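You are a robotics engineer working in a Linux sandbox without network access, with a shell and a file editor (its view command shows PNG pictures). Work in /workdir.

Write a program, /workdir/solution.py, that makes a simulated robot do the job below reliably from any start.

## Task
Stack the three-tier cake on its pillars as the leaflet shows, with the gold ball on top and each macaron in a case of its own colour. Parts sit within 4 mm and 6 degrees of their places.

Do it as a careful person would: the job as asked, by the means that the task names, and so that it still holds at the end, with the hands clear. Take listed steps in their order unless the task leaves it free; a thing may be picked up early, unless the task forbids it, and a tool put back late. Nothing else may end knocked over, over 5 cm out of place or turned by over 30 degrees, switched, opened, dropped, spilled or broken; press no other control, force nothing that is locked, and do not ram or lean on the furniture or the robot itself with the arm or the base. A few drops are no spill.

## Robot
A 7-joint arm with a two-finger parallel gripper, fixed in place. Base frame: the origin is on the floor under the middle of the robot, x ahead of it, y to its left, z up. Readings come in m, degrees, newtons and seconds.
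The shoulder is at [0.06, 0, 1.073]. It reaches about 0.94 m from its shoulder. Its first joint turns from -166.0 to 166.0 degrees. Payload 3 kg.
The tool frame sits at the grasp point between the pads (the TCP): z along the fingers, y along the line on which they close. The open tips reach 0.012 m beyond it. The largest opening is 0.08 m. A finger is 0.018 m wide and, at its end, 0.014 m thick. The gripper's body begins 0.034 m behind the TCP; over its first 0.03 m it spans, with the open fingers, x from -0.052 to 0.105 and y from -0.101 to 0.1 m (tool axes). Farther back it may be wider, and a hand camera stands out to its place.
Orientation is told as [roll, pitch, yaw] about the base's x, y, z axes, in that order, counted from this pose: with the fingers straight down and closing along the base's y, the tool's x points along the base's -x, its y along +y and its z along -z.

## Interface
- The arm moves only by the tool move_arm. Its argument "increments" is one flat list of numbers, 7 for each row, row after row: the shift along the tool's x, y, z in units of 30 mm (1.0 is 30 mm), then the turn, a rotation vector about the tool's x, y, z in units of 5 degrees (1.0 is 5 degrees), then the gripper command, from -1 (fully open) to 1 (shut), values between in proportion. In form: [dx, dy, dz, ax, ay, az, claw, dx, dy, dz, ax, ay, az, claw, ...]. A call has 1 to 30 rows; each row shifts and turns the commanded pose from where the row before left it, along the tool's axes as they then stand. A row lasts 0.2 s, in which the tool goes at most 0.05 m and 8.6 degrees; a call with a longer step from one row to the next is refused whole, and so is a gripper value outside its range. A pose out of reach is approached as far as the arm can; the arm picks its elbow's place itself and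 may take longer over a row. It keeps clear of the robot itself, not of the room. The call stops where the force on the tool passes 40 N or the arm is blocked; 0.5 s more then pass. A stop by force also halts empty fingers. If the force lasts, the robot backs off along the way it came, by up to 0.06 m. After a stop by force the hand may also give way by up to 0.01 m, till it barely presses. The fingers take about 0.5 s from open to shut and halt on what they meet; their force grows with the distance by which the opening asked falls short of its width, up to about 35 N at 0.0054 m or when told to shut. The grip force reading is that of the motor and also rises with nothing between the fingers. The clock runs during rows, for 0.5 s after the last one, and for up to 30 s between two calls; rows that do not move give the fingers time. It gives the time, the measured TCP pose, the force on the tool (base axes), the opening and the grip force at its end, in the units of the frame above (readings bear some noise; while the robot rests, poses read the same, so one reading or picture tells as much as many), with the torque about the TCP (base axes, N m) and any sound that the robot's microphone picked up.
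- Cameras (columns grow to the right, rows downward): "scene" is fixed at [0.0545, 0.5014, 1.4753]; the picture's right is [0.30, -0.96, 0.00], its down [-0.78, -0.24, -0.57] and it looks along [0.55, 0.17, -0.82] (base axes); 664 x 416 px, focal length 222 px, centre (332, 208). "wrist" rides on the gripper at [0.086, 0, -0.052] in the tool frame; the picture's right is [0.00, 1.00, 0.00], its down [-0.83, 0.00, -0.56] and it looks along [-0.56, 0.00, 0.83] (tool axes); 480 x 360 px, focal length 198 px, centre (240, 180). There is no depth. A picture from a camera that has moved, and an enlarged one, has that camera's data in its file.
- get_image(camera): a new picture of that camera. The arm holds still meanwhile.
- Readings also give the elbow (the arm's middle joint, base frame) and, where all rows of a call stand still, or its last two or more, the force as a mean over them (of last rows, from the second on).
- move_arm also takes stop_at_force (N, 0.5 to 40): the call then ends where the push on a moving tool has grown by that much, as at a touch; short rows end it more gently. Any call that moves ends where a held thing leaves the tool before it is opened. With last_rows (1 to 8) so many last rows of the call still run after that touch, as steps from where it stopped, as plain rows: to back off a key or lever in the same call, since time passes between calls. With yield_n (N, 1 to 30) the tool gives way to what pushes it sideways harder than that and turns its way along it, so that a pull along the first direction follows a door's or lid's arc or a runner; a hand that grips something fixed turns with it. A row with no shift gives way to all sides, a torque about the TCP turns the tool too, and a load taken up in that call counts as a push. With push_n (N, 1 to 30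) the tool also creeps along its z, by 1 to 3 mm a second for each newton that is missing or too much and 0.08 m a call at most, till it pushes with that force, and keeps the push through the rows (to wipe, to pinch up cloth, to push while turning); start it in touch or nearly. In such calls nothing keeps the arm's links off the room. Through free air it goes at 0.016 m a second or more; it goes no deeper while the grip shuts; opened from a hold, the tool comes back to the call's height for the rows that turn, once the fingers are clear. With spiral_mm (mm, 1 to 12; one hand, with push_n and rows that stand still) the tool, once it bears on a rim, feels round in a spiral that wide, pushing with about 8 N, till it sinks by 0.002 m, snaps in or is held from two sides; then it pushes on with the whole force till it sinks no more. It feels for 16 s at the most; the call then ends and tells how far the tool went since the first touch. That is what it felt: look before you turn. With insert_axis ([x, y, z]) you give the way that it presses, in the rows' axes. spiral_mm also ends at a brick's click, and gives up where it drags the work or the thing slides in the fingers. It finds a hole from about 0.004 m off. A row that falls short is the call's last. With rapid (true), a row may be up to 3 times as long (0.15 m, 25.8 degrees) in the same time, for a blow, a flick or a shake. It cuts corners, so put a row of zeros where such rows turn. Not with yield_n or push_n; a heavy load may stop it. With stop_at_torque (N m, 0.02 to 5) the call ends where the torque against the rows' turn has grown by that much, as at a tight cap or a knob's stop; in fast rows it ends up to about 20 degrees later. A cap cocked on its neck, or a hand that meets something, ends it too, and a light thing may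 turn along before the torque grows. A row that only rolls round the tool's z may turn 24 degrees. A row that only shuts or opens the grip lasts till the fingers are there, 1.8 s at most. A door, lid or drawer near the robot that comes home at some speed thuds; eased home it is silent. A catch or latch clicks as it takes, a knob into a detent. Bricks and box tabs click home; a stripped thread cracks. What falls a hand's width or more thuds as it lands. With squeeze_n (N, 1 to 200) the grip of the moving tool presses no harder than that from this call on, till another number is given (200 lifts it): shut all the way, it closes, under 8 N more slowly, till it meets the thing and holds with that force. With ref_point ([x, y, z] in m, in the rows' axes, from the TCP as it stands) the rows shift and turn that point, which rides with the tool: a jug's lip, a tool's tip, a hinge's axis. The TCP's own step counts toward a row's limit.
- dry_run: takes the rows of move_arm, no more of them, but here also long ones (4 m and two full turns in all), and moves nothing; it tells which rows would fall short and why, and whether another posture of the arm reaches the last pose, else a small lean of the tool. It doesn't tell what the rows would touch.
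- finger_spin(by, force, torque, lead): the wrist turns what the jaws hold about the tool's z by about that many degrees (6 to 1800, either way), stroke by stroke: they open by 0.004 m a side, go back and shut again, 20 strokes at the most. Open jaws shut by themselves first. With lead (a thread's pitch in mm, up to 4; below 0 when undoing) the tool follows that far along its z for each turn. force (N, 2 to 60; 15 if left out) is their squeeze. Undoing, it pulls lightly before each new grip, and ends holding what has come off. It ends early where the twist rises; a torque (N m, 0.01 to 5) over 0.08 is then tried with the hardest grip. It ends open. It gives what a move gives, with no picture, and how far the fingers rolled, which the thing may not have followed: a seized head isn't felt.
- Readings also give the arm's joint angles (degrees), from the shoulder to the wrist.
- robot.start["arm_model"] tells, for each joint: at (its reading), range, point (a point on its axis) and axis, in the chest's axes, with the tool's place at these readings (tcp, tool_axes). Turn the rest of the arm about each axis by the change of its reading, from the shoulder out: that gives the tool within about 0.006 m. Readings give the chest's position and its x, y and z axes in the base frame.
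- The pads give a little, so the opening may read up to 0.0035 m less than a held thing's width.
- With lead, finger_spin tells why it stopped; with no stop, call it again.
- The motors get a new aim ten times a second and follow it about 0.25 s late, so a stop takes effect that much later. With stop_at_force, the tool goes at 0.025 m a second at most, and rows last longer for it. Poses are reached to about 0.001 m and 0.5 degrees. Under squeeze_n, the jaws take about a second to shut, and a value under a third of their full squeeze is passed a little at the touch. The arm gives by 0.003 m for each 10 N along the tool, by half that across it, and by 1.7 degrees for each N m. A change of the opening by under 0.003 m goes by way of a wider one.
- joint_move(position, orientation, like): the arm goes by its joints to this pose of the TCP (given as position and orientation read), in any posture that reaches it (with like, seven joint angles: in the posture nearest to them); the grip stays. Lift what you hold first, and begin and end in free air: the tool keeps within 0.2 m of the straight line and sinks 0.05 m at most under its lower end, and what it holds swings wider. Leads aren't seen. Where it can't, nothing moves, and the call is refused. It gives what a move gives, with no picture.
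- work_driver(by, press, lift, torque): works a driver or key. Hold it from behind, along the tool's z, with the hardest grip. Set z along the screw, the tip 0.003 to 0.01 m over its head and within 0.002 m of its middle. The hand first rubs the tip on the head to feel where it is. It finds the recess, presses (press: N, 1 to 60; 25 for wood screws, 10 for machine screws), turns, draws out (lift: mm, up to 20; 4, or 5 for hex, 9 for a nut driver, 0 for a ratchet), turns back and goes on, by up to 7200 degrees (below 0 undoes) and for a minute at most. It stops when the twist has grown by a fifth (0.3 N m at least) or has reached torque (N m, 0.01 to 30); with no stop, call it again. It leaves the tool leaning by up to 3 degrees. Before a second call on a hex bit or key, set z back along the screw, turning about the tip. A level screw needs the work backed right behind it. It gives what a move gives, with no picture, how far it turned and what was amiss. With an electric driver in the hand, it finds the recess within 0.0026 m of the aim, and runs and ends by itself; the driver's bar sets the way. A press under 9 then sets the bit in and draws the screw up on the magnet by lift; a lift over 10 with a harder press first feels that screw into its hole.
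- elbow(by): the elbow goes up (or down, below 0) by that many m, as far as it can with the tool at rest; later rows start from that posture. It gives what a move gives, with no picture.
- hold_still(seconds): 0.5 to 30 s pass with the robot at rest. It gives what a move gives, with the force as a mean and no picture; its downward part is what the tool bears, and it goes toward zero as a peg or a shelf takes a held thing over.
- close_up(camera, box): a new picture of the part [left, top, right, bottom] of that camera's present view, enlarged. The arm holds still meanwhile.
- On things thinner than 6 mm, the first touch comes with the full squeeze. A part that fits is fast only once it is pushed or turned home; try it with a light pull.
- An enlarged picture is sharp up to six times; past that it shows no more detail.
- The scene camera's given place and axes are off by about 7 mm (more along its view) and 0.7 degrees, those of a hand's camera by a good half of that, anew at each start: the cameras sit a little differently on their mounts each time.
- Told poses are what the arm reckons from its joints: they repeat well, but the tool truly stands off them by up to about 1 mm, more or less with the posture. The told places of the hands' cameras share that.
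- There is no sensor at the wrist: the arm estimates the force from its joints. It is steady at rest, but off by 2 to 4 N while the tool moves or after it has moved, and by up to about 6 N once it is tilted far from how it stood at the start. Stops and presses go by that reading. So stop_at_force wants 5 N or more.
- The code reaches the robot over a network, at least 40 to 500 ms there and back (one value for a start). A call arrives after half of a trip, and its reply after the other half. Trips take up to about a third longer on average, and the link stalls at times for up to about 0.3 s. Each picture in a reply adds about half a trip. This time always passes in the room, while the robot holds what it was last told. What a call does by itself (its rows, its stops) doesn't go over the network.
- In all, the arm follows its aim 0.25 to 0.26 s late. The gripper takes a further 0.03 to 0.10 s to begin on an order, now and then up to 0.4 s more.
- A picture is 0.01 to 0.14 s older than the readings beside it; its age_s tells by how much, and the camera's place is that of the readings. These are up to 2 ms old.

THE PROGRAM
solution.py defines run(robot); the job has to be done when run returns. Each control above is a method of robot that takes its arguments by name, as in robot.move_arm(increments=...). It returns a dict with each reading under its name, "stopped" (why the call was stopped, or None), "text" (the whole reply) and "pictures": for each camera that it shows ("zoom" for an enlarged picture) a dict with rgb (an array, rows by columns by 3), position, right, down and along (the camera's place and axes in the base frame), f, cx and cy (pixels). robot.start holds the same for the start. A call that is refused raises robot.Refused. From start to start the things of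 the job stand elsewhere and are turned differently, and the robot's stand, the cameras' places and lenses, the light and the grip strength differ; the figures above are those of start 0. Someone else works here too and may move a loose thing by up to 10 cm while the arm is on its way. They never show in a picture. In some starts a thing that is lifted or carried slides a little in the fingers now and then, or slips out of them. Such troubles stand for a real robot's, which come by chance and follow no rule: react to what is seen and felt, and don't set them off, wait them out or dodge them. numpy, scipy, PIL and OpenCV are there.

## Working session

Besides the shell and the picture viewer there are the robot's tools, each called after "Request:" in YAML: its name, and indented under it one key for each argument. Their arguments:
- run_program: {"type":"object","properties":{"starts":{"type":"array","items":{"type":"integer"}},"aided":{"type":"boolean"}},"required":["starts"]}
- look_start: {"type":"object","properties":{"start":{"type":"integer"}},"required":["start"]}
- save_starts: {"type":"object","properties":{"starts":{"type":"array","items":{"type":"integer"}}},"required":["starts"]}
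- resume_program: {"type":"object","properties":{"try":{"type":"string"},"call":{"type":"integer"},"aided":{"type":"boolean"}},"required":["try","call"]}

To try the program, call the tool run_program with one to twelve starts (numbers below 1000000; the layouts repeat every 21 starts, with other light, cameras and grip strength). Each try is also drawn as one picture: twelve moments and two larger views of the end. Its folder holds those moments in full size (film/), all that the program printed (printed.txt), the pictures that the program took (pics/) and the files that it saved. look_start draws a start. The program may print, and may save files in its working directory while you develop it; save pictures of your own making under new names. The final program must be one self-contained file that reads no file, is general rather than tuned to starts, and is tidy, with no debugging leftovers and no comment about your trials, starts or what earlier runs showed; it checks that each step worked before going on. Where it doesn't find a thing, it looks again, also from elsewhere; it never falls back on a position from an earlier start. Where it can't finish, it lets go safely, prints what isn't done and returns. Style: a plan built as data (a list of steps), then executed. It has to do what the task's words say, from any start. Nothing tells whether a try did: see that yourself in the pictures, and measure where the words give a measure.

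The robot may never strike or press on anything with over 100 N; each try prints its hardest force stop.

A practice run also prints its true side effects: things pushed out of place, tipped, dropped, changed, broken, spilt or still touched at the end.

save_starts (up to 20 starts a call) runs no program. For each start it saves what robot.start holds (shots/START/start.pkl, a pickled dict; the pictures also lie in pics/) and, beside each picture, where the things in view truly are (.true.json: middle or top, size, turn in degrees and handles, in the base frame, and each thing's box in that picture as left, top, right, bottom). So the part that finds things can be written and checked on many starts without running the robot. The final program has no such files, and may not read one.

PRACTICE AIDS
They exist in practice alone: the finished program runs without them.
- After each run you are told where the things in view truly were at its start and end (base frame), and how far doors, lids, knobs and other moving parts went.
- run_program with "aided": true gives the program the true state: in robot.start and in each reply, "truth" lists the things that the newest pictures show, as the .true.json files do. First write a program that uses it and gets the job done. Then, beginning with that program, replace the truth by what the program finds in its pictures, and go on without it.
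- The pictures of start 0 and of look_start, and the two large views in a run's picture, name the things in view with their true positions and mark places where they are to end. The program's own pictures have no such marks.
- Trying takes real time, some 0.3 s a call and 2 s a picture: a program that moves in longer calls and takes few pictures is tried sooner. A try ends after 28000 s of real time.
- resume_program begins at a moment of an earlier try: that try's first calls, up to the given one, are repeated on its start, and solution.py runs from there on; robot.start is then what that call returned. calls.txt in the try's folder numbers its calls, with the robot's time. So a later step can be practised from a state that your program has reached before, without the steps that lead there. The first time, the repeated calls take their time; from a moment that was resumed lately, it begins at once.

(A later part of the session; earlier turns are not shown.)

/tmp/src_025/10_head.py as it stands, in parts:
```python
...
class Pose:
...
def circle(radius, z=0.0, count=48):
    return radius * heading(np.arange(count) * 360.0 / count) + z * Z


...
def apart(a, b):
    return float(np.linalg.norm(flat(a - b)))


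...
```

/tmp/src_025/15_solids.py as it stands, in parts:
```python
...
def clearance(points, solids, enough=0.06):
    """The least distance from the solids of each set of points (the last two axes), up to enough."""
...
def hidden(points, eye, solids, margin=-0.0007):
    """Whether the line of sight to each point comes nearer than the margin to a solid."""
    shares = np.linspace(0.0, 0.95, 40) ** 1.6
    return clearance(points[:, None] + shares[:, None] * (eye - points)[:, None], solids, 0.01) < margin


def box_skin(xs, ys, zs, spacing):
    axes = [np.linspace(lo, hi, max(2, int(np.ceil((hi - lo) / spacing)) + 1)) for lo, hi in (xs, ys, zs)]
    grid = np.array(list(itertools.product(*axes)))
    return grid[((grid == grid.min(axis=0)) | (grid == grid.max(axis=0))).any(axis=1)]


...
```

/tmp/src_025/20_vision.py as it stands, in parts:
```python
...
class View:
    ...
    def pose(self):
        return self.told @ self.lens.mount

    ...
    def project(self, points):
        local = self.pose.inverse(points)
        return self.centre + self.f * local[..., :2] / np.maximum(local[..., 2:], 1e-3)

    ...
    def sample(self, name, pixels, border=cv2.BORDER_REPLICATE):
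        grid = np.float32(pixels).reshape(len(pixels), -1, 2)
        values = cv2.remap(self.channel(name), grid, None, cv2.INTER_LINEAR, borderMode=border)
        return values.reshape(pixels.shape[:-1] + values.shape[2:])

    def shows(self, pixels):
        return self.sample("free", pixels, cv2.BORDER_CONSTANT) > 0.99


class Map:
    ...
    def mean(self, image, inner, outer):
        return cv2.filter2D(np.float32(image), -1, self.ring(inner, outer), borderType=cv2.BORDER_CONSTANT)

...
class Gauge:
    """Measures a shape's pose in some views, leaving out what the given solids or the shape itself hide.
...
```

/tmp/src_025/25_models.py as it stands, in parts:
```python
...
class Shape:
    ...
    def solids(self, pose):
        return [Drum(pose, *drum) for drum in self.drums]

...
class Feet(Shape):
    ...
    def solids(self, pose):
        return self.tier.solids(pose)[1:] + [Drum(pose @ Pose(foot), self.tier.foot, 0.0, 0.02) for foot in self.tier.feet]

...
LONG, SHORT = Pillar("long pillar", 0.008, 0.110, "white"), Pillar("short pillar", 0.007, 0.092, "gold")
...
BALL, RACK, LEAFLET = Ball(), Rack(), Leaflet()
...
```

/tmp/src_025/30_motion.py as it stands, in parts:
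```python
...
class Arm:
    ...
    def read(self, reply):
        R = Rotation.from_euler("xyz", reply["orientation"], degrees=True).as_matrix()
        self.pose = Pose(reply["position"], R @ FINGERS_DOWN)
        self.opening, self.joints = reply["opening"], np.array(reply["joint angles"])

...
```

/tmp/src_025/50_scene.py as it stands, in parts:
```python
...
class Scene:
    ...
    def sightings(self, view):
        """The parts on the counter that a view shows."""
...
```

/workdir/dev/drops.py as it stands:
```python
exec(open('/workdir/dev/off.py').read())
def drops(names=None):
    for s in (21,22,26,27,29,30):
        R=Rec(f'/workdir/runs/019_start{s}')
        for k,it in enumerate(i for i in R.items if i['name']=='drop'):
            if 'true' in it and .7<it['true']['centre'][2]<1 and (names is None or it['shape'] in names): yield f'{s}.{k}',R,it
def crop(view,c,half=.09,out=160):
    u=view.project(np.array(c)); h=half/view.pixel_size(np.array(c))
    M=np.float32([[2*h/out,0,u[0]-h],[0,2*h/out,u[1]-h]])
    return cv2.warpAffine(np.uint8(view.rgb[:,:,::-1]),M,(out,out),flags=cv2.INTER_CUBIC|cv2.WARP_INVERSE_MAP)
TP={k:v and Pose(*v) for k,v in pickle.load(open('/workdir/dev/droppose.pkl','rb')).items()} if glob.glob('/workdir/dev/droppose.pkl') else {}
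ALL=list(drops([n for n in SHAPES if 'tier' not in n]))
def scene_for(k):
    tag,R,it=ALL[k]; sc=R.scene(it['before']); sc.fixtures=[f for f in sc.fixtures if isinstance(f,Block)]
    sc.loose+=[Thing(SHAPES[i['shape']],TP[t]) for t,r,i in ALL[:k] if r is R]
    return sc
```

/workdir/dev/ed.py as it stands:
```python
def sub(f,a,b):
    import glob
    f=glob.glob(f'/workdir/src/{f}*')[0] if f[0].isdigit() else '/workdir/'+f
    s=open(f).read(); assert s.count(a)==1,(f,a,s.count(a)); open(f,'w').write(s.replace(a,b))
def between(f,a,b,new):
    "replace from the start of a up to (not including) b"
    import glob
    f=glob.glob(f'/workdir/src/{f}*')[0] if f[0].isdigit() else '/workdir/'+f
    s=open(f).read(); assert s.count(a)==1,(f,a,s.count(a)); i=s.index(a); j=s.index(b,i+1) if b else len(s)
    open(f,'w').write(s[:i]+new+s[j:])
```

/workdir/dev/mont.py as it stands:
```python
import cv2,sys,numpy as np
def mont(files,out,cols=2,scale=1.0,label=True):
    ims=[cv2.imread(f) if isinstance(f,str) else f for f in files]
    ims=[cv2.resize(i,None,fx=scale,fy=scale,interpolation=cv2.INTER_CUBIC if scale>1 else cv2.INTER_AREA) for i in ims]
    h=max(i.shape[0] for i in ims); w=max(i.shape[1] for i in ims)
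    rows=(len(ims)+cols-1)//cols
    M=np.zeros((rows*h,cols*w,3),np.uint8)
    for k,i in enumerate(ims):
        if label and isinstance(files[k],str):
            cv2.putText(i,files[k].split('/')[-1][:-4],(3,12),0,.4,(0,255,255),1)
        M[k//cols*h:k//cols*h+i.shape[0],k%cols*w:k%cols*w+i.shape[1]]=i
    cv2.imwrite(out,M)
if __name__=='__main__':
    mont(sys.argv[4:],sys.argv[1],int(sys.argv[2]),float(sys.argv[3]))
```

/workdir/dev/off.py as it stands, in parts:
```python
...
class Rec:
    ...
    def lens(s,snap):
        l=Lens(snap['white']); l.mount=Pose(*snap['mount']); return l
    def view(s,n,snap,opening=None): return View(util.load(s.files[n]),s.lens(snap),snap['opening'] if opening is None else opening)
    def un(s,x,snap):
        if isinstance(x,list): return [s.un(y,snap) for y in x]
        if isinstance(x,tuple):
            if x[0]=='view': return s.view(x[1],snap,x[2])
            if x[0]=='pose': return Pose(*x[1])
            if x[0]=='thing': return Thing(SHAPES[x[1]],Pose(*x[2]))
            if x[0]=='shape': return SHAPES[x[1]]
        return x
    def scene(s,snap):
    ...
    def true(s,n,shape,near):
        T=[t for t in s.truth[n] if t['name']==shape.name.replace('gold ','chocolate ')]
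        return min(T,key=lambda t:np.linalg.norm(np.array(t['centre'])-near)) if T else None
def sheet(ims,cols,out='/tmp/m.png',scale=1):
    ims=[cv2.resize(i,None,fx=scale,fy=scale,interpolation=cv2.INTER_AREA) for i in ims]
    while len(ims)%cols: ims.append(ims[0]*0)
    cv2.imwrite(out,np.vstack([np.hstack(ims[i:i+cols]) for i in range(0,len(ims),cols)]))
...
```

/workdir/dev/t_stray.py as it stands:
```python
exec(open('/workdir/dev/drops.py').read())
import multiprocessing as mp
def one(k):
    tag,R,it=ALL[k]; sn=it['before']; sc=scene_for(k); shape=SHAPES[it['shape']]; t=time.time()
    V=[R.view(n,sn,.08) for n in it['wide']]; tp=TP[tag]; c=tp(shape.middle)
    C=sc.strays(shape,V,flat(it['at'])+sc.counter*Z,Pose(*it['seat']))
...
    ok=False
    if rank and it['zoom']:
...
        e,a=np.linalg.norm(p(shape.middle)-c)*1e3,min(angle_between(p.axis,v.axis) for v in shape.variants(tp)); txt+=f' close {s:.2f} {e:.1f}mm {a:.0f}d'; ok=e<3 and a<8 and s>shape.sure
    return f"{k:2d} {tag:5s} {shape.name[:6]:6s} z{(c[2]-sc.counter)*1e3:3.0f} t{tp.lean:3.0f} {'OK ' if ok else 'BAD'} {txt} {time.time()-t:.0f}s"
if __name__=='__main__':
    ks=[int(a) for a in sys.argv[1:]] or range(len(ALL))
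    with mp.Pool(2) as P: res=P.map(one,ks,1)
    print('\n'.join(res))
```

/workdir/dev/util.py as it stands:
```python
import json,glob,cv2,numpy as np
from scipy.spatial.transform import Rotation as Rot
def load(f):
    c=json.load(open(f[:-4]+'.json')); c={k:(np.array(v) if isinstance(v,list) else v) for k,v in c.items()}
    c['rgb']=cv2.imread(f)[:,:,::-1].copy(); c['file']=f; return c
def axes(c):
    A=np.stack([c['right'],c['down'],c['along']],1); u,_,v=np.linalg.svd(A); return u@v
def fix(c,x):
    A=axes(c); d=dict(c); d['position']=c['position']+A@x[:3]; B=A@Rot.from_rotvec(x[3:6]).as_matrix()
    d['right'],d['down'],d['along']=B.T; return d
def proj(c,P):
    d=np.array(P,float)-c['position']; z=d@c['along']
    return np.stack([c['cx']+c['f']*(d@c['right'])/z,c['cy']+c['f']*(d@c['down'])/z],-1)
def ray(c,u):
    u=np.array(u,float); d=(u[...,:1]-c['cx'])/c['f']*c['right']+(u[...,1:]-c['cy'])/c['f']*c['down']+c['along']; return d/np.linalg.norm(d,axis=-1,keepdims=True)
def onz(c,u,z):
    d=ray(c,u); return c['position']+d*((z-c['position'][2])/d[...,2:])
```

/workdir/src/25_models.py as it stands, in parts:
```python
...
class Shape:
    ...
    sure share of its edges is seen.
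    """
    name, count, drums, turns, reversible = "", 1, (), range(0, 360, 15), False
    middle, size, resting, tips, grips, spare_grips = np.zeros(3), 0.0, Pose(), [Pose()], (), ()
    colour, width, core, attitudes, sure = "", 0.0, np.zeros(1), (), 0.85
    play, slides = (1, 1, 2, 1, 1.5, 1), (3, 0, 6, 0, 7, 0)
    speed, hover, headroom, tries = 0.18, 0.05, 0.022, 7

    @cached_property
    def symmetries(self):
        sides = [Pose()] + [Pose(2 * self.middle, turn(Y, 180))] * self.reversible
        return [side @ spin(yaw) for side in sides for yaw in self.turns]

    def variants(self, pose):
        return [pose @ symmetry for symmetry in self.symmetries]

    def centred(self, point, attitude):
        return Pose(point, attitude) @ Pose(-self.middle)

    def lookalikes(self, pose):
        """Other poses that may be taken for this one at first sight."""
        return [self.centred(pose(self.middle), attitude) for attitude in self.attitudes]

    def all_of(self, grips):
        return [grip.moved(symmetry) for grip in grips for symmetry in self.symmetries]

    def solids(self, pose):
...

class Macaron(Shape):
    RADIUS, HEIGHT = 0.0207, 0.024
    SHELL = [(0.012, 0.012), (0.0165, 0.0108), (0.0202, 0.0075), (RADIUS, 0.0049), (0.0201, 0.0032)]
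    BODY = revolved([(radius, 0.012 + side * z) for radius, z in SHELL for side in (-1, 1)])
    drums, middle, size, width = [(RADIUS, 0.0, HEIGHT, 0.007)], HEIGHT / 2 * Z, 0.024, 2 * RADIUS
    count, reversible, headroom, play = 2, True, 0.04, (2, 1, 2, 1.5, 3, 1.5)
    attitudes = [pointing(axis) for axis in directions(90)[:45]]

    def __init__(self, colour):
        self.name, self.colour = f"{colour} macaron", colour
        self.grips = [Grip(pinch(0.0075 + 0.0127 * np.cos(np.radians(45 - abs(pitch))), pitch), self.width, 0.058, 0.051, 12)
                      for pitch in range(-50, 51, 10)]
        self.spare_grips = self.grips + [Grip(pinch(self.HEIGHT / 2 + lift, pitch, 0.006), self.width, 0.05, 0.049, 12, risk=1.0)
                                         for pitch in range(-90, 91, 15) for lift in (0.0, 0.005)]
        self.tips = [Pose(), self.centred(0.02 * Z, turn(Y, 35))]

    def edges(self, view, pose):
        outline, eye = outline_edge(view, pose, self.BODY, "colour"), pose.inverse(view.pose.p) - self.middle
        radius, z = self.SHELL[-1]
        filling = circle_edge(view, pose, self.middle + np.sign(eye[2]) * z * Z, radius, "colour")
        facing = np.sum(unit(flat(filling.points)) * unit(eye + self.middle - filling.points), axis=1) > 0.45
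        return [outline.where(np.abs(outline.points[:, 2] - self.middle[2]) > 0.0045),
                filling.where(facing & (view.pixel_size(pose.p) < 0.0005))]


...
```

```bash
cd /workdir; grep -A24 "TROUBLE Slipped" runs/025_start43/log.txt | grep -v dry: | cut -c1-200 | sed -n '18,26p'; cat > /tmp/a.py <<'E'
exec(open('/workdir/dev/off.py').read())
R=Rec('runs/025_start47'); ims=[]
for n in (13,52,53,55,63,65,81,83): ims.append(cv2.resize(cv2.imread(R.files[n]),(480,360)))
import glob
F=[f for f in sorted(glob.glob('runs/025_start45/pics/*.png'),key=lambda f:int(f.split('/')[-1].split('_')[0])) if not f.split('/')[-1].startswith('000')]
print(len(F),F[-5:])
for n in (141,144,152,len(F)-1): ims.append(cv2.resize(cv2.imread(F[n]),(480,360)))
sheet(ims,4,scale=.8)
E
python3 /tmp/a.py; sed -n '/^class View/,/^class Map/p' src/20_*.py
```

```text
[659 p166] put_down short pillar [-260.3  213.7    5.8] (0.6)
[663 p168] remeasure short pillar True [1.0, 1.0] err [-0.1  0.9  0.1] tilt 90.6/90 (0.1)
[663 p168] choose_grips 0  (0.1)
[663 p168] choose_grips 0  (0.2)
[663 p168] reach_for TROUBLE Trouble the fingers have no room round it
[663 p168] grasp TROUBLE Trouble the fingers have no room round it
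[663 p168] TROUBLE Trouble the fingers have no room round it 
[666 p168] == short pillar 4 into the middle tier 2
[670 p170] remeasure short pillar True [1.0, 1.0] err [-0.3  0.8 -0.6] tilt 90.1/90 (0.1)
157 ['runs/025_start45/pics/643_zoom.png', 'runs/025_start45/pics/646_wrist.png', 'runs/025_start45/pics/649_wrist.png', 'runs/025_start45/pics/652_wrist.png', 'runs/025_start45/pics/655_wrist.png']
class View:
    def __init__(self, picture, lens, opening=None):
        left, _, right = np.linalg.svd(np.column_stack([picture[k] for k in ("right", "down", "along")]))
        self.told, self.lens, self.opening = Pose(picture["position"], left @ right), lens, opening
        self.f, self.centre = picture["f"], np.array([picture["cx"], picture["cy"]]) - 0.5
        self.rgb = np.asarray(picture["rgb"], np.float32)
        self.size = np.array(self.rgb.shape[1::-1])
        self.channels = {}

    @property
    def pose(self):
        return self.told @ self.lens.mount

    @property
    def tool(self):
        return self.told @ CAMERA.inverse

    def project(self, points):
        local = self.pose.inverse(points)
        return self.centre + self.f * local[..., :2] / np.maximum(local[..., 2:], 1e-3)

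    def ray(self, pixels):
        xy = (np.asarray(pixels) - self.centre) / self.f
        return unit(np.concatenate([xy, np.ones_like(xy[..., :1])], axis=-1) @ self.pose.R.T)

    def pixel_size(self, point):
        return max(float(self.pose.inverse(point)[2]), 0.01) / self.f

    def channel(self, name):
        if name not in self.channels:
            self.channels[name] = self.work_out(name).astype(np.float32)
        return self.channels[name]

    def work_out(self, name):
        if name == "free":
            return self.clear_of_hand()
        colour = self.rgb / self.lens.white
        r, g, b = np.moveaxis(colour / (colour.sum(axis=2, keepdims=True) + 0.15), 2, 0)
        if name == "light":
            return np.log(colour.mean(axis=2) + 0.12)
        if name == "faint":
            return 4 * self.channel("light")
        if name == "warm":
            return (colour[..., 0] - colour[..., 2]) / 2
        if name == "colour":
            return np.dstack([self.channel("light"), 3 * (r - g), 3 * (g - b)])
        u, v = r - (g + b) / 2, 0.866 * (g - b)
        if name == "white":
            return np.clip(4 * self.channel("light") + 0.4, 0, 1) * np.exp(-(np.hypot(u, v) / 0.08) ** 4)
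        hue, fullness, spread = TINTS[name]
        off = wrap(np.degrees(np.arctan2(v, u)) - hue) / spread
        share = np.hypot(u, v) / fullness
        return np.minimum(share, 1.0) * np.exp(-off ** 4 - (share / 2.8) ** 8)

    def standing_out(self, width, slim):
        """How much bars or patches of a width in pixels differ from what lies on both sides of them."""
        colour, contrasts = cv2.GaussianBlur(self.channel("colour"), (0, 0), width / 7), []
        for way in circle(0.8 * width, 0.0, 16)[:8]:
            a, b = (colour - slid_image(colour, side * way, cv2.BORDER_REPLICATE) for side in (-1, 1))
            contrasts.append(np.sqrt(np.maximum(np.sum(a * b, axis=2), 0)))
        return np.tanh(np.sort(contrasts, axis=0)[-1 if slim else 2] / 0.25)

    def clear_of_hand(self):
        mask = np.ones(self.rgb.shape[:2], np.uint8)
        if self.opening is not None:
            pieces = [[(x, side * (self.opening / 2 + y), z) for x in (-0.011, 0.011) for z, inner, outer in pair
                       for y in (inner + 0.0005, outer + 0.0015)]
                      for pair in zip(FINGER_PROFILE, FINGER_PROFILE[1:]) for side in (-1, 1)]
            pieces.append(list(itertools.product((-0.02, 0.021), (-0.1, 0.1), (-0.033, -0.06))))
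            for piece in pieces:
                cv2.fillConvexPoly(mask, cv2.convexHull(np.int32(self.project(self.tool(piece)))), 0)
        return mask

    def sample(self, name, pixels, border=cv2.BORDER_REPLICATE):
        grid = np.float32(pixels).reshape(len(pixels), -1, 2)
        values = cv2.remap(self.channel(name), grid, None, cv2.INTER_LINEAR, borderMode=border)
        return values.reshape(pixels.shape[:-1] + values.shape[2:])

    def shows(self, pixels):
        return self.sample("free", pixels, cv2.BORDER_CONSTANT) > 0.99


class Map:
```

View /tmp/m.png

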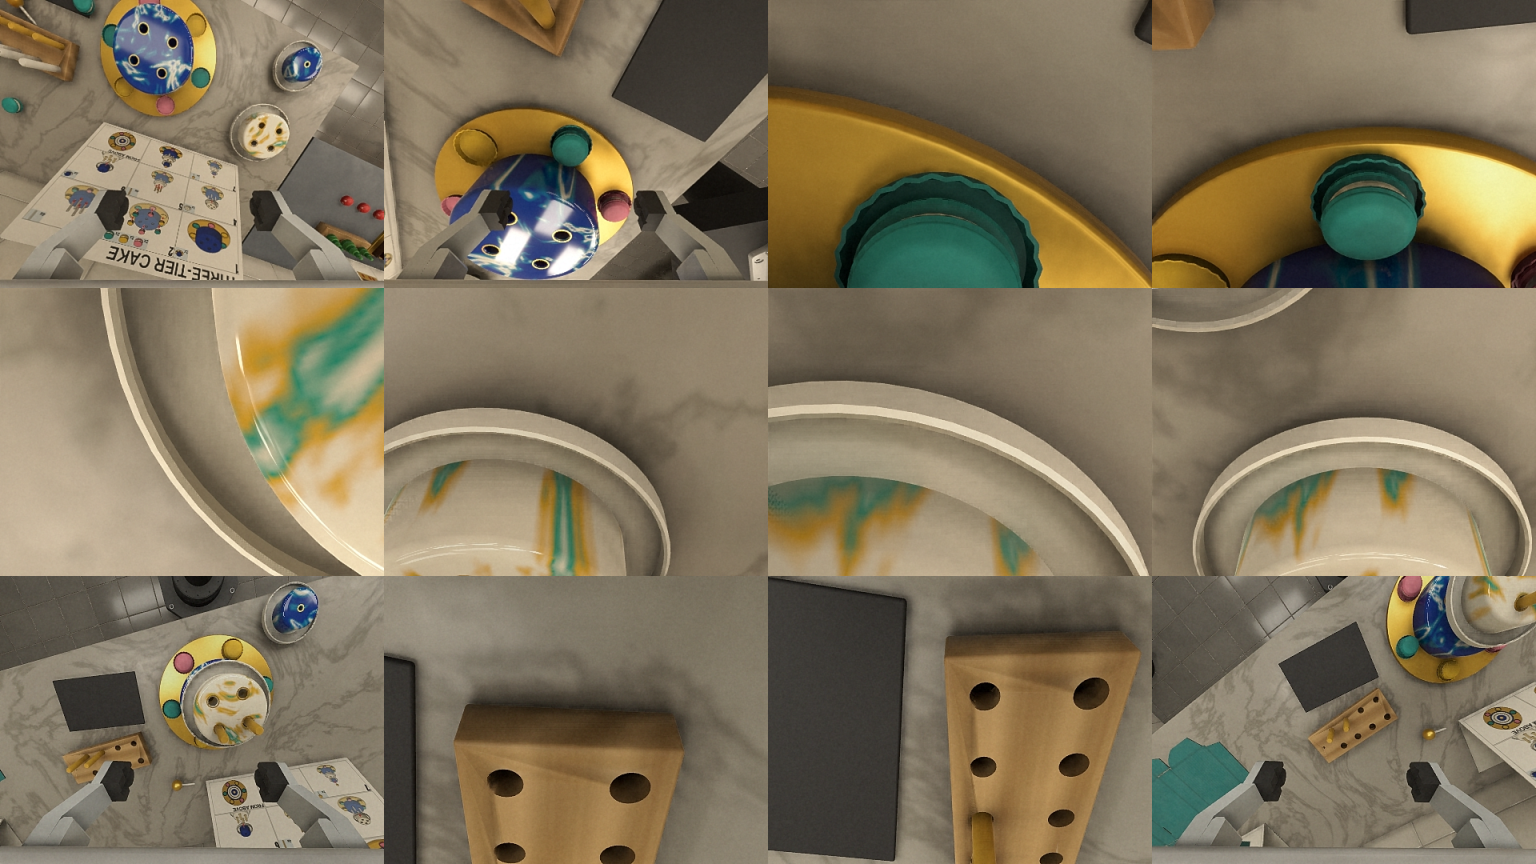

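```bash
cd /workdir; grep -n "TINTS =" -A3 src/20_*.py; cat > /tmp/a.py <<'E'
exec(open('/workdir/dev/off.py').read())
R=Rec('runs/025_start47'); last=None
for it in R.items:
    sn=it.get('after') or it['before']
    if not sn['front']: continue
    F=Pose(*sn['front']).inverse
    L=sorted(f"{n[:3]}{F(p[0])[:2]*1e3}" for n,p in sn['loose'] if n[:3] in('yel','mid'))
    key=[l[:3] for l in L]
    if key!=last and sn['n']<260: print(sn['n'],sn['pic'],it['name'],L)
    last=key
sn=[i for i in R.items if i['name']=='survey'][0]['after']; sc=R.scene(sn); F=sc.front.inverse
for n in list(range(10,17))+[49,50,51,52]:
    v=R.view(n,sn); S=sc.sightings(v)
    print(n,[f"{t.shape.name[:3]}{F(t.pose.p)[:2]*1e3} {np.mean(v.sample(t.shape.colour,v.project(t.pose(t.shape.middle+circle(t.shape.width/4))))):.2f}" for t in S if t.shape.name[:3] in('yel','mid')])
E
python3 /tmp/a.py
```

```text
4:TINTS = {"pink": (-19.0, 0.12, 19.0), "teal": (182.0, 0.22, 22.0), "yellow": (48.0, 0.24, 13.0),
5-         "gold": (44.0, 0.24, 24.0), "blue": (232.0, 0.3, 30.0), "wood": (32.0, 0.11, 14.0)}
6-UNSEEN = 0.2
7-
49 16 survey ['mid[-326.  265.]', 'yel[-399.  246.]', 'yel[191.  66.]', 'yel[340. 237.]', 'yel[408. 471.]']
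85 26 remeasure ['mid[-326.  265.]', 'yel[-399.  246.]', 'yel[191.  64.]', 'yel[340. 209.]', 'yel[340. 237.]', 'yel[408. 471.]']
93 27 grasp ['mid[-326.  265.]', 'yel[-399.  246.]', 'yel[340. 209.]', 'yel[340. 237.]', 'yel[408. 471.]']
197 55 examine ['mid[-326.  265.]', 'yel[-399.  246.]', 'yel[347. 215.]', 'yel[408. 471.]']
178 48 locate ['mid[-326.  265.]', 'yel[-399.  246.]', 'yel[340. 209.]', 'yel[340. 237.]', 'yel[408. 471.]']
213 60 examine ['mid[-326.  265.]', 'yel[-399.  246.]', 'yel[161. 186.]', 'yel[408. 471.]']
229 65 examine ['mid[-327.  266.]', 'yel[-262.  210.]', 'yel[408. 471.]']
233 67 remeasure ['mid[-326.  266.]', 'yel[-262.  210.]', 'yel[-417.  288.]', 'yel[408. 471.]']
239 69 examine ['mid[-326.  266.]', 'yel[-417.  288.]', 'yel[408. 471.]']
203 56 locate ['mid[-326.  265.]', 'yel[-399.  246.]', 'yel[151. 213.]', 'yel[161. 186.]', 'yel[408. 471.]']
255 73 remeasure ['mid[-326.  265.]', 'yel[-337.  201.]', 'yel[-366.  315.]', 'yel[408. 471.]']
10 ['yel[189.  65.] 1.00', 'yel[350. 213.] 0.75']
11 ['yel[191.  66.] 1.00', 'mid[-327.  266.] 0.71']
12 ['mid[-327.  266.] 0.57', 'yel[-293.  254.] 0.29']
13 ['yel[-393.  241.] 0.37', 'mid[-327.  266.] 0.68', 'yel[-311.  236.] 0.26', 'yel[340. 237.] 0.10']
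14 ['yel[408. 471.] 1.00', 'mid[-326.  265.] 0.63', 'yel[-399.  246.] 0.16', 'yel[348. 217.] 0.62']
15 ['yel[408. 470.] 1.00', 'yel[362. 216.] 0.54']
16 ['yel[408. 470.] 1.00', 'yel[344. 213.] 0.44']
49 ['yel[347. 214.] 0.86', 'yel[158. 174.] 0.64']
50 []
51 ['yel[347. 215.] 0.77', 'yel[153. 216.] 0.88', 'yel[159. 189.] 0.69']
52 []
```

```bash
cd /workdir; sed -n '/^class Edge/,$p' src/20_*.py
```

```text
class Edge:
    """Points of a model's edge in one view; the channel falls along the normals, or is colour and just changes."""
    view: View
    points: np.ndarray
    normals: np.ndarray
    channel: str

    def where(self, keep):
        return Edge(self.view, self.points[keep], self.normals[keep], self.channel)


def revolved(profile, count=60):
    return np.vstack([circle(radius, z, count) for radius, z in profile])


def outline_edge(view, pose, body, channel, count=90):
    """The outline of a convex body."""
    pixels = view.project(pose(body))
    order = cv2.convexHull(np.float32(pixels), returnPoints=False)[:, 0]
    order = np.append(order, order[0])
    sides = np.diff(pixels[order], axis=0)
    marks = np.concatenate([[0.0], np.cumsum(np.linalg.norm(sides, axis=1))])
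    places = (np.arange(count) + 0.5) / count * marks[-1]
    points = np.column_stack([np.interp(places, marks, body[order, k]) for k in range(3)])
    return Edge(view, points, unit(sides[np.searchsorted(marks, places) - 1][:, ::-1] * [1, -1]), channel)


def circle_edge(view, pose, centre, radius, channel, falls=1, count=48):
    """A circle round a model's upright; the channel falls outward (1) or inward (-1)."""
    out = circle(1.0, 0.0, count)
    points = centre + radius * out
    pixels = view.project(pose(points))
    normals = unit((view.project(pose(points + 1e-4 * np.cross(Z, out))) - pixels)[:, ::-1] * [1, -1])
    sign = np.sign(np.sum(normals * (view.project(pose(points + 1e-4 * out)) - pixels), axis=1))
    return Edge(view, points, falls * sign[:, None] * normals, channel)


def step_across(edge, pixels, gap):
    """How strongly the picture changes across an edge, for any number of placings of it."""
    before, after = (edge.view.sample(edge.channel, pixels + side * gap * edge.normals) for side in (-1, 1))
    return np.linalg.norm(before - after, axis=-1) if edge.channel == "colour" else before - after


def trace(edge, pose, reach):
    """Looks across an edge for where the picture has it: the pixels found and their weights."""
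    view, size = edge.view, edge.view.pixel_size(pose(edge.points).mean(axis=0))
    pixels = view.project(pose(edge.points))
    span = max(reach / size, 2.5)
    ticks = np.arange(-int(2 * span) - 6, int(2 * span) + 7) / 2
    lines = pixels[:, None] + ticks[:, None] * edge.normals[:, None]
    along = (edge.normals[:, ::-1] * [1, -1])[:, None]
    profile = sum(view.sample(edge.channel, lines + k * along) for k in (-2, -1, 0, 1, 2)) / 5
    slope = -2 * gaussian_filter1d(profile, 2.4, axis=1, order=1, mode="nearest")
    slope = np.linalg.norm(slope, axis=2) if edge.channel == "colour" else slope
    peaked = (slope >= np.roll(slope, 1, axis=1)) & (slope >= np.roll(slope, -1, axis=1)) & (np.abs(ticks) <= span)
    worth = np.sqrt(np.maximum(slope, 0)) * np.exp(-0.5 * (ticks / span) ** 2) * peaked
    best, rows = np.clip(worth.argmax(axis=1), 1, len(ticks) - 2), np.arange(len(pixels))
    a, b, c = (slope[rows, best + k] for k in (-1, 0, 1))
    offsets = ticks[best] + np.clip(0.25 * (a - c) / np.minimum(a - 2 * b + c, -1e-9), -0.25, 0.25)
    found = pixels + offsets[:, None] * edge.normals
    weights = np.clip((b - 0.004) / 0.03, 0, 1) * (worth.max(axis=1) > 0) * view.shows(found)
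    return found, weights, size


def misses(pose, traces):
    """Weighted distances, in millimetres, between a model's edges and those traced."""
    return np.concatenate([1e3 * size * np.sqrt(weights)
                           * np.sum((edge.view.project(pose(edge.points)) - found) * edge.normals, axis=1)
                           for edge, (found, weights, size) in traces])


class Gauge:
    """Measures a shape's pose in some views, leaving out what the given solids or the shape itself hide.

    Changes of pose are shifts (mm) and turns (degrees) along a frame's axes, about a pivot on the shape.
    """

    def __init__(self, shape, views, solids=(), frame=np.eye(3), pivot=None):
        self.shape, self.views, self.solids, self.frame = shape, views, list(solids), frame
        self.pivot = shape.middle if pivot is None else pivot

    def changed(self, pose, change):
        return pose.turned(turn(self.frame @ change[3:]), pose(self.pivot)).shifted(self.frame @ change[:3] / 1e3)

    def edges(self, pose):
        solids, edges = self.solids + self.shape.solids(pose), []
        for edge in (edge for view in self.views for edge in self.shape.edges(view, pose) if len(edge.points)):
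            points = pose(edge.points)
            edges.append(edge.where(edge.view.shows(edge.view.project(points)) & ~hidden(points, edge.view.pose.p, solids)))
        return [edge for edge in edges if len(edge.points)]

    def contrast(self, pose, gap=0.0015):
        return sum(np.tanh(step_across(edge, edge.view.project(pose(edge.points)),
                                       max(gap / edge.view.pixel_size(pose.p), 1.0)) / 0.35).sum() for edge in self.edges(pose))

    def placings(self, pose, points, changes):
        """Where points of the shape come to lie after each of many changes."""
        turns = Rotation.from_rotvec(np.radians(changes[:, 3:] @ self.frame.T)).as_matrix()
        pivot = pose(self.pivot)
        return (pose(points) - pivot) @ turns.transpose(0, 2, 1) + (pivot + changes[:, :3] @ self.frame.T / 1e3)[:, None]

    def best(self, guess, changes, gap):
        """The change at which the edges meet the most contrast."""
        score = np.zeros(len(changes))
        for edge in self.edges(guess):
            edge = edge.where(slice(None, None, 2))
            pixels = edge.view.project(self.placings(guess, edge.points, changes))
            steps = step_across(edge, pixels, max(gap / edge.view.pixel_size(guess(self.shape.middle)), 1.0))
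            score += np.sum(np.tanh(steps / 0.35) * edge.view.shows(pixels), axis=1)
        return changes[score.argmax()]

    def search(self, guess, ranges, gap):
        return self.best(guess, np.array(list(itertools.product(*ranges)), float), gap)

    def hunt(self, guess, spread, gaps=(0.003, 0.002, 0.0012), trials=2000):
        """The pose near a guess that ever finer random trials lead to."""
        for k, gap in enumerate(gaps):
            changes = np.vstack([np.zeros(6), np.random.default_rng(k).normal(size=(trials, 6)) * spread / 2 ** k])
            guess = self.changed(guess, self.best(guess, changes, gap))
        return guess

    def fit(self, guess, spread, reaches=(0.003, 0.0015, 0.0008), start=np.zeros(6)):
        """The pose that fits best and the share of its edges found; spread is the doubt in the guess."""
        spread, change = np.array(spread, float), np.array(start, float)
        free = spread > 0

        def pose_of(values):
            change[free] = values
            return self.changed(guess, change)

        pose = pose_of(change[free])
        for reach in reaches:
            traces = [(edge, trace(edge, pose, reach)) for edge in self.edges(pose)]
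            if sum(len(edge.points) for edge, _ in traces) < 20:
                return pose, 0.0
            near = 1e3 * max(0.25 * reach, 0.5 * min(size for _, (_, _, size) in traces))

            def residuals(values):
                d = misses(pose_of(values), traces) / near
                return np.concatenate([0.6 * np.sign(d) * np.sqrt(np.log1p(d * d)), values / spread[free]])

            pose = pose_of(least_squares(residuals, change[free], max_nfev=12).x)
        met = [(weights > 0.15) & (np.abs(misses(pose, [(edge, (found, 1.0, size))])) < max(1e3 * size, 0.7))
               for edge, (found, weights, size) in traces]
        return pose, float(np.concatenate(met).mean())
```

```bash
cd /workdir; cat > /tmp/e1.py <<'E'
exec(open('/workdir/dev/ed.py').read())
sub('20','''    def placings(self, pose, points, changes):''','''    def tint(self, pose):
        """How much of what shows of the shape has its colour, in the view in which that is least."""
        points, shares = pose(self.shape.flesh), []
        for view in self.views:
            pixels = view.project(points)
            seen = view.shows(pixels) & ~hidden(points, view.pose.p, self.solids, 0.002)
            shares += [np.mean(view.sample(self.shape.colour, pixels)[seen] > 0.3)] if seen.mean() > 0.15 else []
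        return min(shares, default=0.0)

    def placings(self, pose, points, changes):''')
sub('25','''

class Macaron(Shape):''','''
    @cached_property
    def flesh(self):
        """Points well inside the first drum."""
        radius, bottom, top, _ = self.drums[0]
        inset = min(0.4 * radius, 0.006)
        return np.vstack([circle(share * (radius - inset), z, 8) for share in (0.4, 0.85)
                          for z in np.linspace(bottom + 1.3 * inset, top - 1.3 * inset, 7)])


class Macaron(Shape):''')
E
python3 /tmp/e1.py; cat > dev/t_tint.py <<'E'
exec(open('/workdir/dev/off.py').read())
import multiprocessing as mp,os,collections
def one(d):
    try: R=Rec(d)
    except Exception: return []
    out=[]
    for it in R.items:
        if it['name'] not in('remeasure','examine') or not it.get('result'): continue
        sn=it['after']
        if not sn.get('front'): continue
        th=R.un(it['args_after'][0],sn)
        if isinstance(th.shape,Tier): continue
        try:
            V=R.un(it['args'][1],sn)[:1] if it['name']=='remeasure' else [R.view(sn['pic']-k,sn) for k in (1,0)]
            sc=R.scene(sn)
        except Exception as e: continue
        if it['name']=='remeasure' and len(it['args'][1])>1: continue
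        T=R.true(sn['pic'],th.shape,th.middle)
        c=th.pose(.036*Z) if th.shape is BALL else th.middle
        err=np.linalg.norm(np.array(T['centre'])-c) if T else 9
        me=[t for t in sc.loose+sc.racked if t.shape is th.shape and apart(t.middle,th.middle)<1e-6]
        so=sc.solids(*me); sk=th.pose(th.shape.skin)
        out.append((d[5:],sn['pic'],it['name'],th.shape.name,err,Gauge(th.shape,V,so).tint(th.pose),min(clearance(sk,so),sk[:,2].min()-sc.counter),th.pose.lean))
    return out
with mp.Pool(2) as p: D=sum(p.map(one,sorted(glob.glob('runs/01[5-9]*')+glob.glob('runs/02[0-5]*'))),[])
np.set_printoptions(precision=2)
for nm in sorted({d[3] for d in D}):
    G=[d for d in D if d[3]==nm and d[4]<.012]
    print(nm,len(G),'tint',np.percentile([d[5] for d in G],[0,1,5,25,50]),'gap',np.percentile([d[6]*1e3 for d in G if d[7]>25 or 'mac' in nm] or [0],[0,2,50,98,100]))
for d in D:
    if d[4]>=.012 or d[5]<.6 or (d[2]=='examine'): print(d[0],d[1],d[2][:4],d[3],f'err {d[4]*1e3:.0f} tint {d[5]:.2f} gap {d[6]*1e3:.0f} lean {d[7]:.0f}')
E
OMP_NUM_THREADS=1 python3 dev/t_tint.py | head -90
```

```text
gold ball 51 tint [0.79 0.82 0.89 0.96 0.97] gap [-5.64 -5.61 -3.97  1.23  5.9 ]
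long pillar 138 tint [0.46 0.53 0.77 0.96 1.  ] gap [0. 0. 0. 0. 0.]
pink macaron 32 tint [0.86 0.88 0.98 1.   1.  ] gap [0.83 0.83 1.49 7.27 8.1 ]
short pillar 129 tint [1. 1. 1. 1. 1.] gap [-1.6  -1.55 -0.94  0.69  0.69]
teal macaron 69 tint [1. 1. 1. 1. 1.] gap [0.05 0.13 1.61 6.9  7.42]
yellow macaron 126 tint [0.62 0.73 0.81 1.   1.  ] gap [-0.72  0.31  0.76  8.27  8.56]
017_start0 48 reme pink macaron err 564 tint 1.00 gap 2 lean 1
017_start1 24 reme pink macaron err 91 tint 1.00 gap 3 lean 7
017_start1 90 reme long pillar err 14 tint 0.88 gap -35 lean 5
017_start3 62 reme pink macaron err 565 tint 1.00 gap 2 lean 1
017_start4 48 reme pink macaron err 549 tint 1.00 gap 3 lean 0
017_start4 64 reme long pillar err 2 tint 0.55 gap -9 lean 0
017_start9 24 reme pink macaron err 139 tint 1.00 gap 9 lean 1
019_start22 27 reme pink macaron err 89 tint 1.00 gap 3 lean 7
019_start26 27 reme pink macaron err 239 tint 1.00 gap 2 lean 2
019_start27 27 reme pink macaron err 279 tint 1.00 gap 2 lean 1
019_start29 27 reme pink macaron err 211 tint 1.00 gap 2 lean 17
019_start30 27 reme pink macaron err 141 tint 1.00 gap 8 lean 2
021_start0 57 reme pink macaron err 428 tint 1.00 gap 1 lean 1
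021_start1 32 reme pink macaron err 90 tint 1.00 gap 2 lean 8
021_start23 88 reme pink macaron err 478 tint 1.00 gap 2 lean 0
021_start27 37 reme pink macaron err 278 tint 1.00 gap 1 lean 1
021_start27 84 exam long pillar err 2 tint 0.97 gap -9 lean 5
021_start3 52 reme pink macaron err 565 tint 1.00 gap 1 lean 1
021_start4 57 reme pink macaron err 515 tint 1.00 gap 2 lean 0
021_start5 35 reme pink macaron err 237 tint 1.00 gap 2 lean 1
021_start8 50 exam yellow macaron err 131 tint 0.00 gap -20 lean 40
021_start8 54 exam yellow macaron err 129 tint 0.00 gap -18 lean 35
021_start8 68 reme pink macaron err 362 tint 1.00 gap 4 lean 12
022_start0 63 reme pink macaron err 429 tint 1.00 gap 1 lean 1
022_start0 115 exam yellow macaron err 325 tint 0.00 gap -10 lean 17
022_start1 34 reme pink macaron err 90 tint 1.00 gap 2 lean 8
022_start23 60 reme pink macaron err 478 tint 1.00 gap 1 lean 1
022_start23 118 exam yellow macaron err 297 tint 0.00 gap -8 lean 24
022_start27 34 reme pink macaron err 278 tint 1.00 gap 1 lean 1
022_start27 82 exam long pillar err 1 tint 0.99 gap -9 lean 0
022_start3 61 reme pink macaron err 565 tint 1.00 gap 1 lean 1
022_start4 62 reme pink macaron err 516 tint 1.00 gap 2 lean 1
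022_start4 78 reme long pillar err 2 tint 0.51 gap -9 lean 0
022_start4 86 reme long pillar err 2 tint 0.46 gap -9 lean 0
022_start5 34 reme pink macaron err 237 tint 0.67 gap 1 lean 2
022_start7 65 exam yellow macaron err 1 tint 0.80 gap -1 lean 90
022_start8 60 reme pink macaron err 364 tint 1.00 gap 4 lean 11
022_start9 34 reme pink macaron err 139 tint 1.00 gap 7 lean 1
025_start42 64 reme pink macaron err 429 tint 1.00 gap 1 lean 1
025_start43 34 reme pink macaron err 91 tint 1.00 gap 2 lean 8
025_start43 161 exam short pillar err 2 tint 1.00 gap 1 lean 79
025_start46 59 reme pink macaron err 513 tint 1.00 gap -0 lean 10
025_start47 34 reme pink macaron err 238 tint 1.00 gap 1 lean 1
025_start47 83 exam yellow macaron err 297 tint 0.00 gap -12 lean 14
025_start48 34 reme pink macaron err 277 tint 1.00 gap 2 lean 1
025_start48 178 exam gold ball err 1 tint 0.95 gap -2 lean 113
025_start49 35 reme pink macaron err 299 tint 1.00 gap 1 lean 1
025_start50 64 reme pink macaron err 363 tint 1.00 gap 4 lean 8
```

```bash
cd /workdir; cat > /tmp/a.py <<'E'
exec(open('/workdir/dev/off.py').read())
np.set_printoptions(precision=2)
def hs(v,px):
    c=v.rgb[np.clip(px[:,1].astype(int),0,v.size[1]-1),np.clip(px[:,0].astype(int),0,v.size[0]-1)]/v.lens.white
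    r,g,b=(c/(c.sum(axis=1,keepdims=True)+.15)).T; u,w=r-(g+b)/2,.866*(g-b)
    return np.percentile(np.degrees(np.arctan2(w,u)),[20,50,80]).round(),np.percentile(np.hypot(u,w),[20,50,80])
for d in sorted(glob.glob('runs/02[25]*')):
    try: R=Rec(d)
    except Exception: continue
    seen=0
    for it in R.items:
        if it['name']!='remeasure' or not it.get('result'): continue
        sn=it['after']; th=R.un(it['args_after'][0],sn)
        if th.shape is not SHORT or (seen and th.pose.lean<25) or len(it['args'][1])>1 or seen>2: continue
        seen+=1
        v=R.un(it['args'][1],sn)[0]; rack=Pose(*sn['racked'][0][1])
        top=rack(box_skin((-.11,-.06),(-.04,.04),(.031,.031),.004)); px=v.project(top); px=px[v.shows(px)]
        print(d[5:],f'lean {th.pose.lean:.0f}',*hs(v,v.project(th.pose(SHORT.flesh))[-40 if th.pose.lean<25 else 0:][:200] if th.pose.lean>25 else v.project(th.pose(circle(.003,.075)))),end='')
        v=R.view(12,sn,.08); px=v.project(rack(box_skin((-.108,-.07),(-.04,.04),(.031,.031),.004))); px=px[v.shows(px)]
        print('  rack',*(hs(v,px) if len(px) else ()))
E
python3 /tmp/a.py; grep -n "strays\|evidence" dev/t_stray.py | head
```

```text
022_start0 lean 0 [42. 43. 44.] [0.28 0.29 0.3 ]  rack
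022_start1 lean 0 [43. 43. 44.] [0.26 0.27 0.27]  rack
022_start23 lean 0 [41. 42. 43.] [0.28 0.29 0.3 ]  rack
022_start4 lean 0 [44. 44. 45.] [0.27 0.27 0.28]  rack
022_start5 lean 1 [43. 44. 47.] [0.25 0.28 0.29]  rack
022_start8 lean 1 [42. 44. 45.] [0.27 0.28 0.29]  rack
022_start9 lean 1 [44. 45. 45.] [0.27 0.28 0.28]  rack
025_start42 lean 0 [43. 44. 45.] [0.27 0.29 0.3 ]  rack
025_start43 lean 1 [42. 43. 44.] [0.27 0.28 0.3 ]  rack
025_start43 lean 76 [42. 43. 44.] [0.25 0.26 0.27]  rack
025_start43 lean 91 [43. 44. 44.] [0.2  0.24 0.26]  rack
025_start46 lean 0 [44. 44. 45.] [0.26 0.27 0.27]  rack
025_start48 lean 0 [43. 44. 45.] [0.26 0.27 0.28]  rack
025_start49 lean 0 [43. 44. 45.] [0.27 0.28 0.28]  rack
025_start50 lean 1 [42. 43. 44.] [0.27 0.29 0.3 ]  rack
6:    C=sc.strays(shape,V,flat(it['at'])+sc.counter*Z,Pose(*it['seat']))
```

```bash
cd /workdir; cat > /tmp/a.py <<'E'
exec(open('/workdir/dev/off.py').read())
np.set_printoptions(precision=2)
def hs(v,px):
    c=v.rgb[np.clip(px[:,1].astype(int),0,v.size[1]-1),np.clip(px[:,0].astype(int),0,v.size[0]-1)]/v.lens.white
    r,g,b=(c/(c.sum(axis=1,keepdims=True)+.15)).T; u,w=r-(g+b)/2,.866*(g-b)
    return np.percentile(np.degrees(np.arctan2(w,u)),[10,50,90]).round(),np.percentile(np.hypot(u,w),[10,50,90])
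for d in sorted(glob.glob('runs/025*')):
    try: R=Rec(d)
    except Exception: continue
    sn=[i for i in R.items if i['name']=='survey'][-1]['after']; sc=R.scene(sn); rack=sc.racked[0].pose
    for n in range(sn['pic']-6,sn['pic']+1):
        v=R.view(n,sn,.08); px=v.project(rack(box_skin((-.108,-.07),(-.04,.04),(.031,.031),.004)))
        if not v.shows(px).all(): continue
        pil=np.vstack([t.pose(np.outer([.06,.07,.08],Z)) for t in sc.racked if t.shape is SHORT])
        ball=[t for t in sc.loose if t.shape is BALL][0]
        print(d[5:],'rack',*hs(v,px),'pil',*hs(v,v.project(pil)+.5),'ball',*hs(v,v.project(ball.pose(BALL.flesh))+.5)); break
E
python3 /tmp/a.py; cat dev/t_stray.py; ls /tmp/*.pkl dev/*.pkl
```

```text
exec(open('/workdir/dev/drops.py').read())
import multiprocessing as mp
def one(k):
    tag,R,it=ALL[k]; sn=it['before']; sc=scene_for(k); shape=SHAPES[it['shape']]; t=time.time()
    V=[R.view(n,sn,.08) for n in it['wide']]; tp=TP[tag]; c=tp(shape.middle)
    C=sc.strays(shape,V,flat(it['at'])+sc.counter*Z,Pose(*it['seat']))
    rank=[j for j,th in enumerate(C) if np.linalg.norm(th.middle-c)<.02]; txt=f'{len(C)} rank {rank}'
    ok=False
    if rank and it['zoom']:
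        Vz=[R.view(n,sn,.08) for n in it['zoom']]; p,s=measure_stray(shape,Vz,C[rank[0]].pose,sc.solids(),3)
        e,a=np.linalg.norm(p(shape.middle)-c)*1e3,min(angle_between(p.axis,v.axis) for v in shape.variants(tp)); txt+=f' close {s:.2f} {e:.1f}mm {a:.0f}d'; ok=e<3 and a<8 and s>shape.sure
    return f"{k:2d} {tag:5s} {shape.name[:6]:6s} z{(c[2]-sc.counter)*1e3:3.0f} t{tp.lean:3.0f} {'OK ' if ok else 'BAD'} {txt} {time.time()-t:.0f}s"
if __name__=='__main__':
    ks=[int(a) for a in sys.argv[1:]] or range(len(ALL))
    with mp.Pool(2) as P: res=P.map(one,ks,1)
    print('\n'.join(res))
/tmp/cal10.pkl
/tmp/cals.pkl
/tmp/stray.pkl
dev/cals.pkl
dev/droppose.pklTraceback (most recent call last):
  File "/tmp/a.py", line 15, in <module>
    ball=[t for t in sc.loose if t.shape is BALL][0]
         ~~~~~~~~~~~~~~~~~~~~~~~~~~~~~~~~~~~~~~~~^^^
IndexError: list index out of range
```

```bash
cd /workdir; sed -i 's/        ball=\[t for t in sc.loose if t.shape is BALL\]\[0\]/        ball=([t for t in sc.loose if t.shape is BALL]+[Thing(BALL,Pose())])[0]/' /tmp/a.py; python3 /tmp/a.py; cat dev/drops.py | cut -c1-250; sed -i 's/,Pose(\*it\[.seat.\]))/)/' dev/t_stray.py; OMP_NUM_THREADS=1 /usr/bin/time -v python3 dev/t_stray.py 2>&1 | grep -v "^\s*[A-LN-Z]\|Minor\|Major"
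```

```text
025_start42 rack [33. 35. 42.] [0.12 0.15 0.29] pil [43. 43. 44.] [0.28 0.29 0.3 ] ball [11. 30. 45.] [0.03 0.05 0.07]
025_start43 rack [33. 35. 40.] [0.1  0.15 0.21] pil [42. 44. 45.] [0.25 0.26 0.28] ball [42. 45. 51.] [0.19 0.28 0.29]
025_start46 rack [-120.   35.   42.] [0.01 0.13 0.25] pil [43. 44. 44.] [0.26 0.27 0.28] ball [42. 45. 66.] [0.12 0.26 0.28]
025_start47 rack [-76.  34.  42.] [0.01 0.13 0.24] pil [43. 44. 44.] [0.23 0.27 0.28] ball [40. 45. 52.] [0.16 0.26 0.32]
025_start48 rack [-74.  35.  43.] [0.01 0.12 0.24] pil [43. 44. 45.] [0.26 0.27 0.28] ball [43. 48. 66.] [0.13 0.23 0.28]
025_start49 rack [33. 35. 43.] [0.09 0.14 0.27] pil [43. 44. 45.] [0.26 0.28 0.3 ] ball [-146. -142. -137.] [0.03 0.03 0.03]
025_start50 rack [32. 35. 42.] [0.1  0.14 0.29] pil [41. 42. 42.] [0.28 0.28 0.29] ball [41. 43. 53.] [0.2  0.28 0.31]
exec(open('/workdir/dev/off.py').read())
def drops(names=None):
    for s in (21,22,26,27,29,30):
        R=Rec(f'/workdir/runs/019_start{s}')
        for k,it in enumerate(i for i in R.items if i['name']=='drop'):
            if 'true' in it and .7<it['true']['centre'][2]<1 and (names is None or it['shape'] in names): yield f'{s}.{k}',R,it
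def crop(view,c,half=.09,out=160):
    u=view.project(np.array(c)); h=half/view.pixel_size(np.array(c))
    M=np.float32([[2*h/out,0,u[0]-h],[0,2*h/out,u[1]-h]])
    return cv2.warpAffine(np.uint8(view.rgb[:,:,::-1]),M,(out,out),flags=cv2.INTER_CUBIC|cv2.WARP_INVERSE_MAP)
TP={k:v and Pose(*v) for k,v in pickle.load(open('/workdir/dev/droppose.pkl','rb')).items()} if glob.glob('/workdir/dev/droppose.pkl') else {}
ALL=list(drops([n for n in SHAPES if 'tier' not in n]))
def scene_for(k):
    tag,R,it=ALL[k]; sc=R.scene(it['before']); sc.fixtures=[f for f in sc.fixtures if isinstance(f,Block)]
    sc.loose+=[Thing(SHAPES[i['shape']],TP[t]) for t,r,i in ALL[:k] if r is R]
    return sc
bash: line 292: /usr/bin/time: No such file or directory
```

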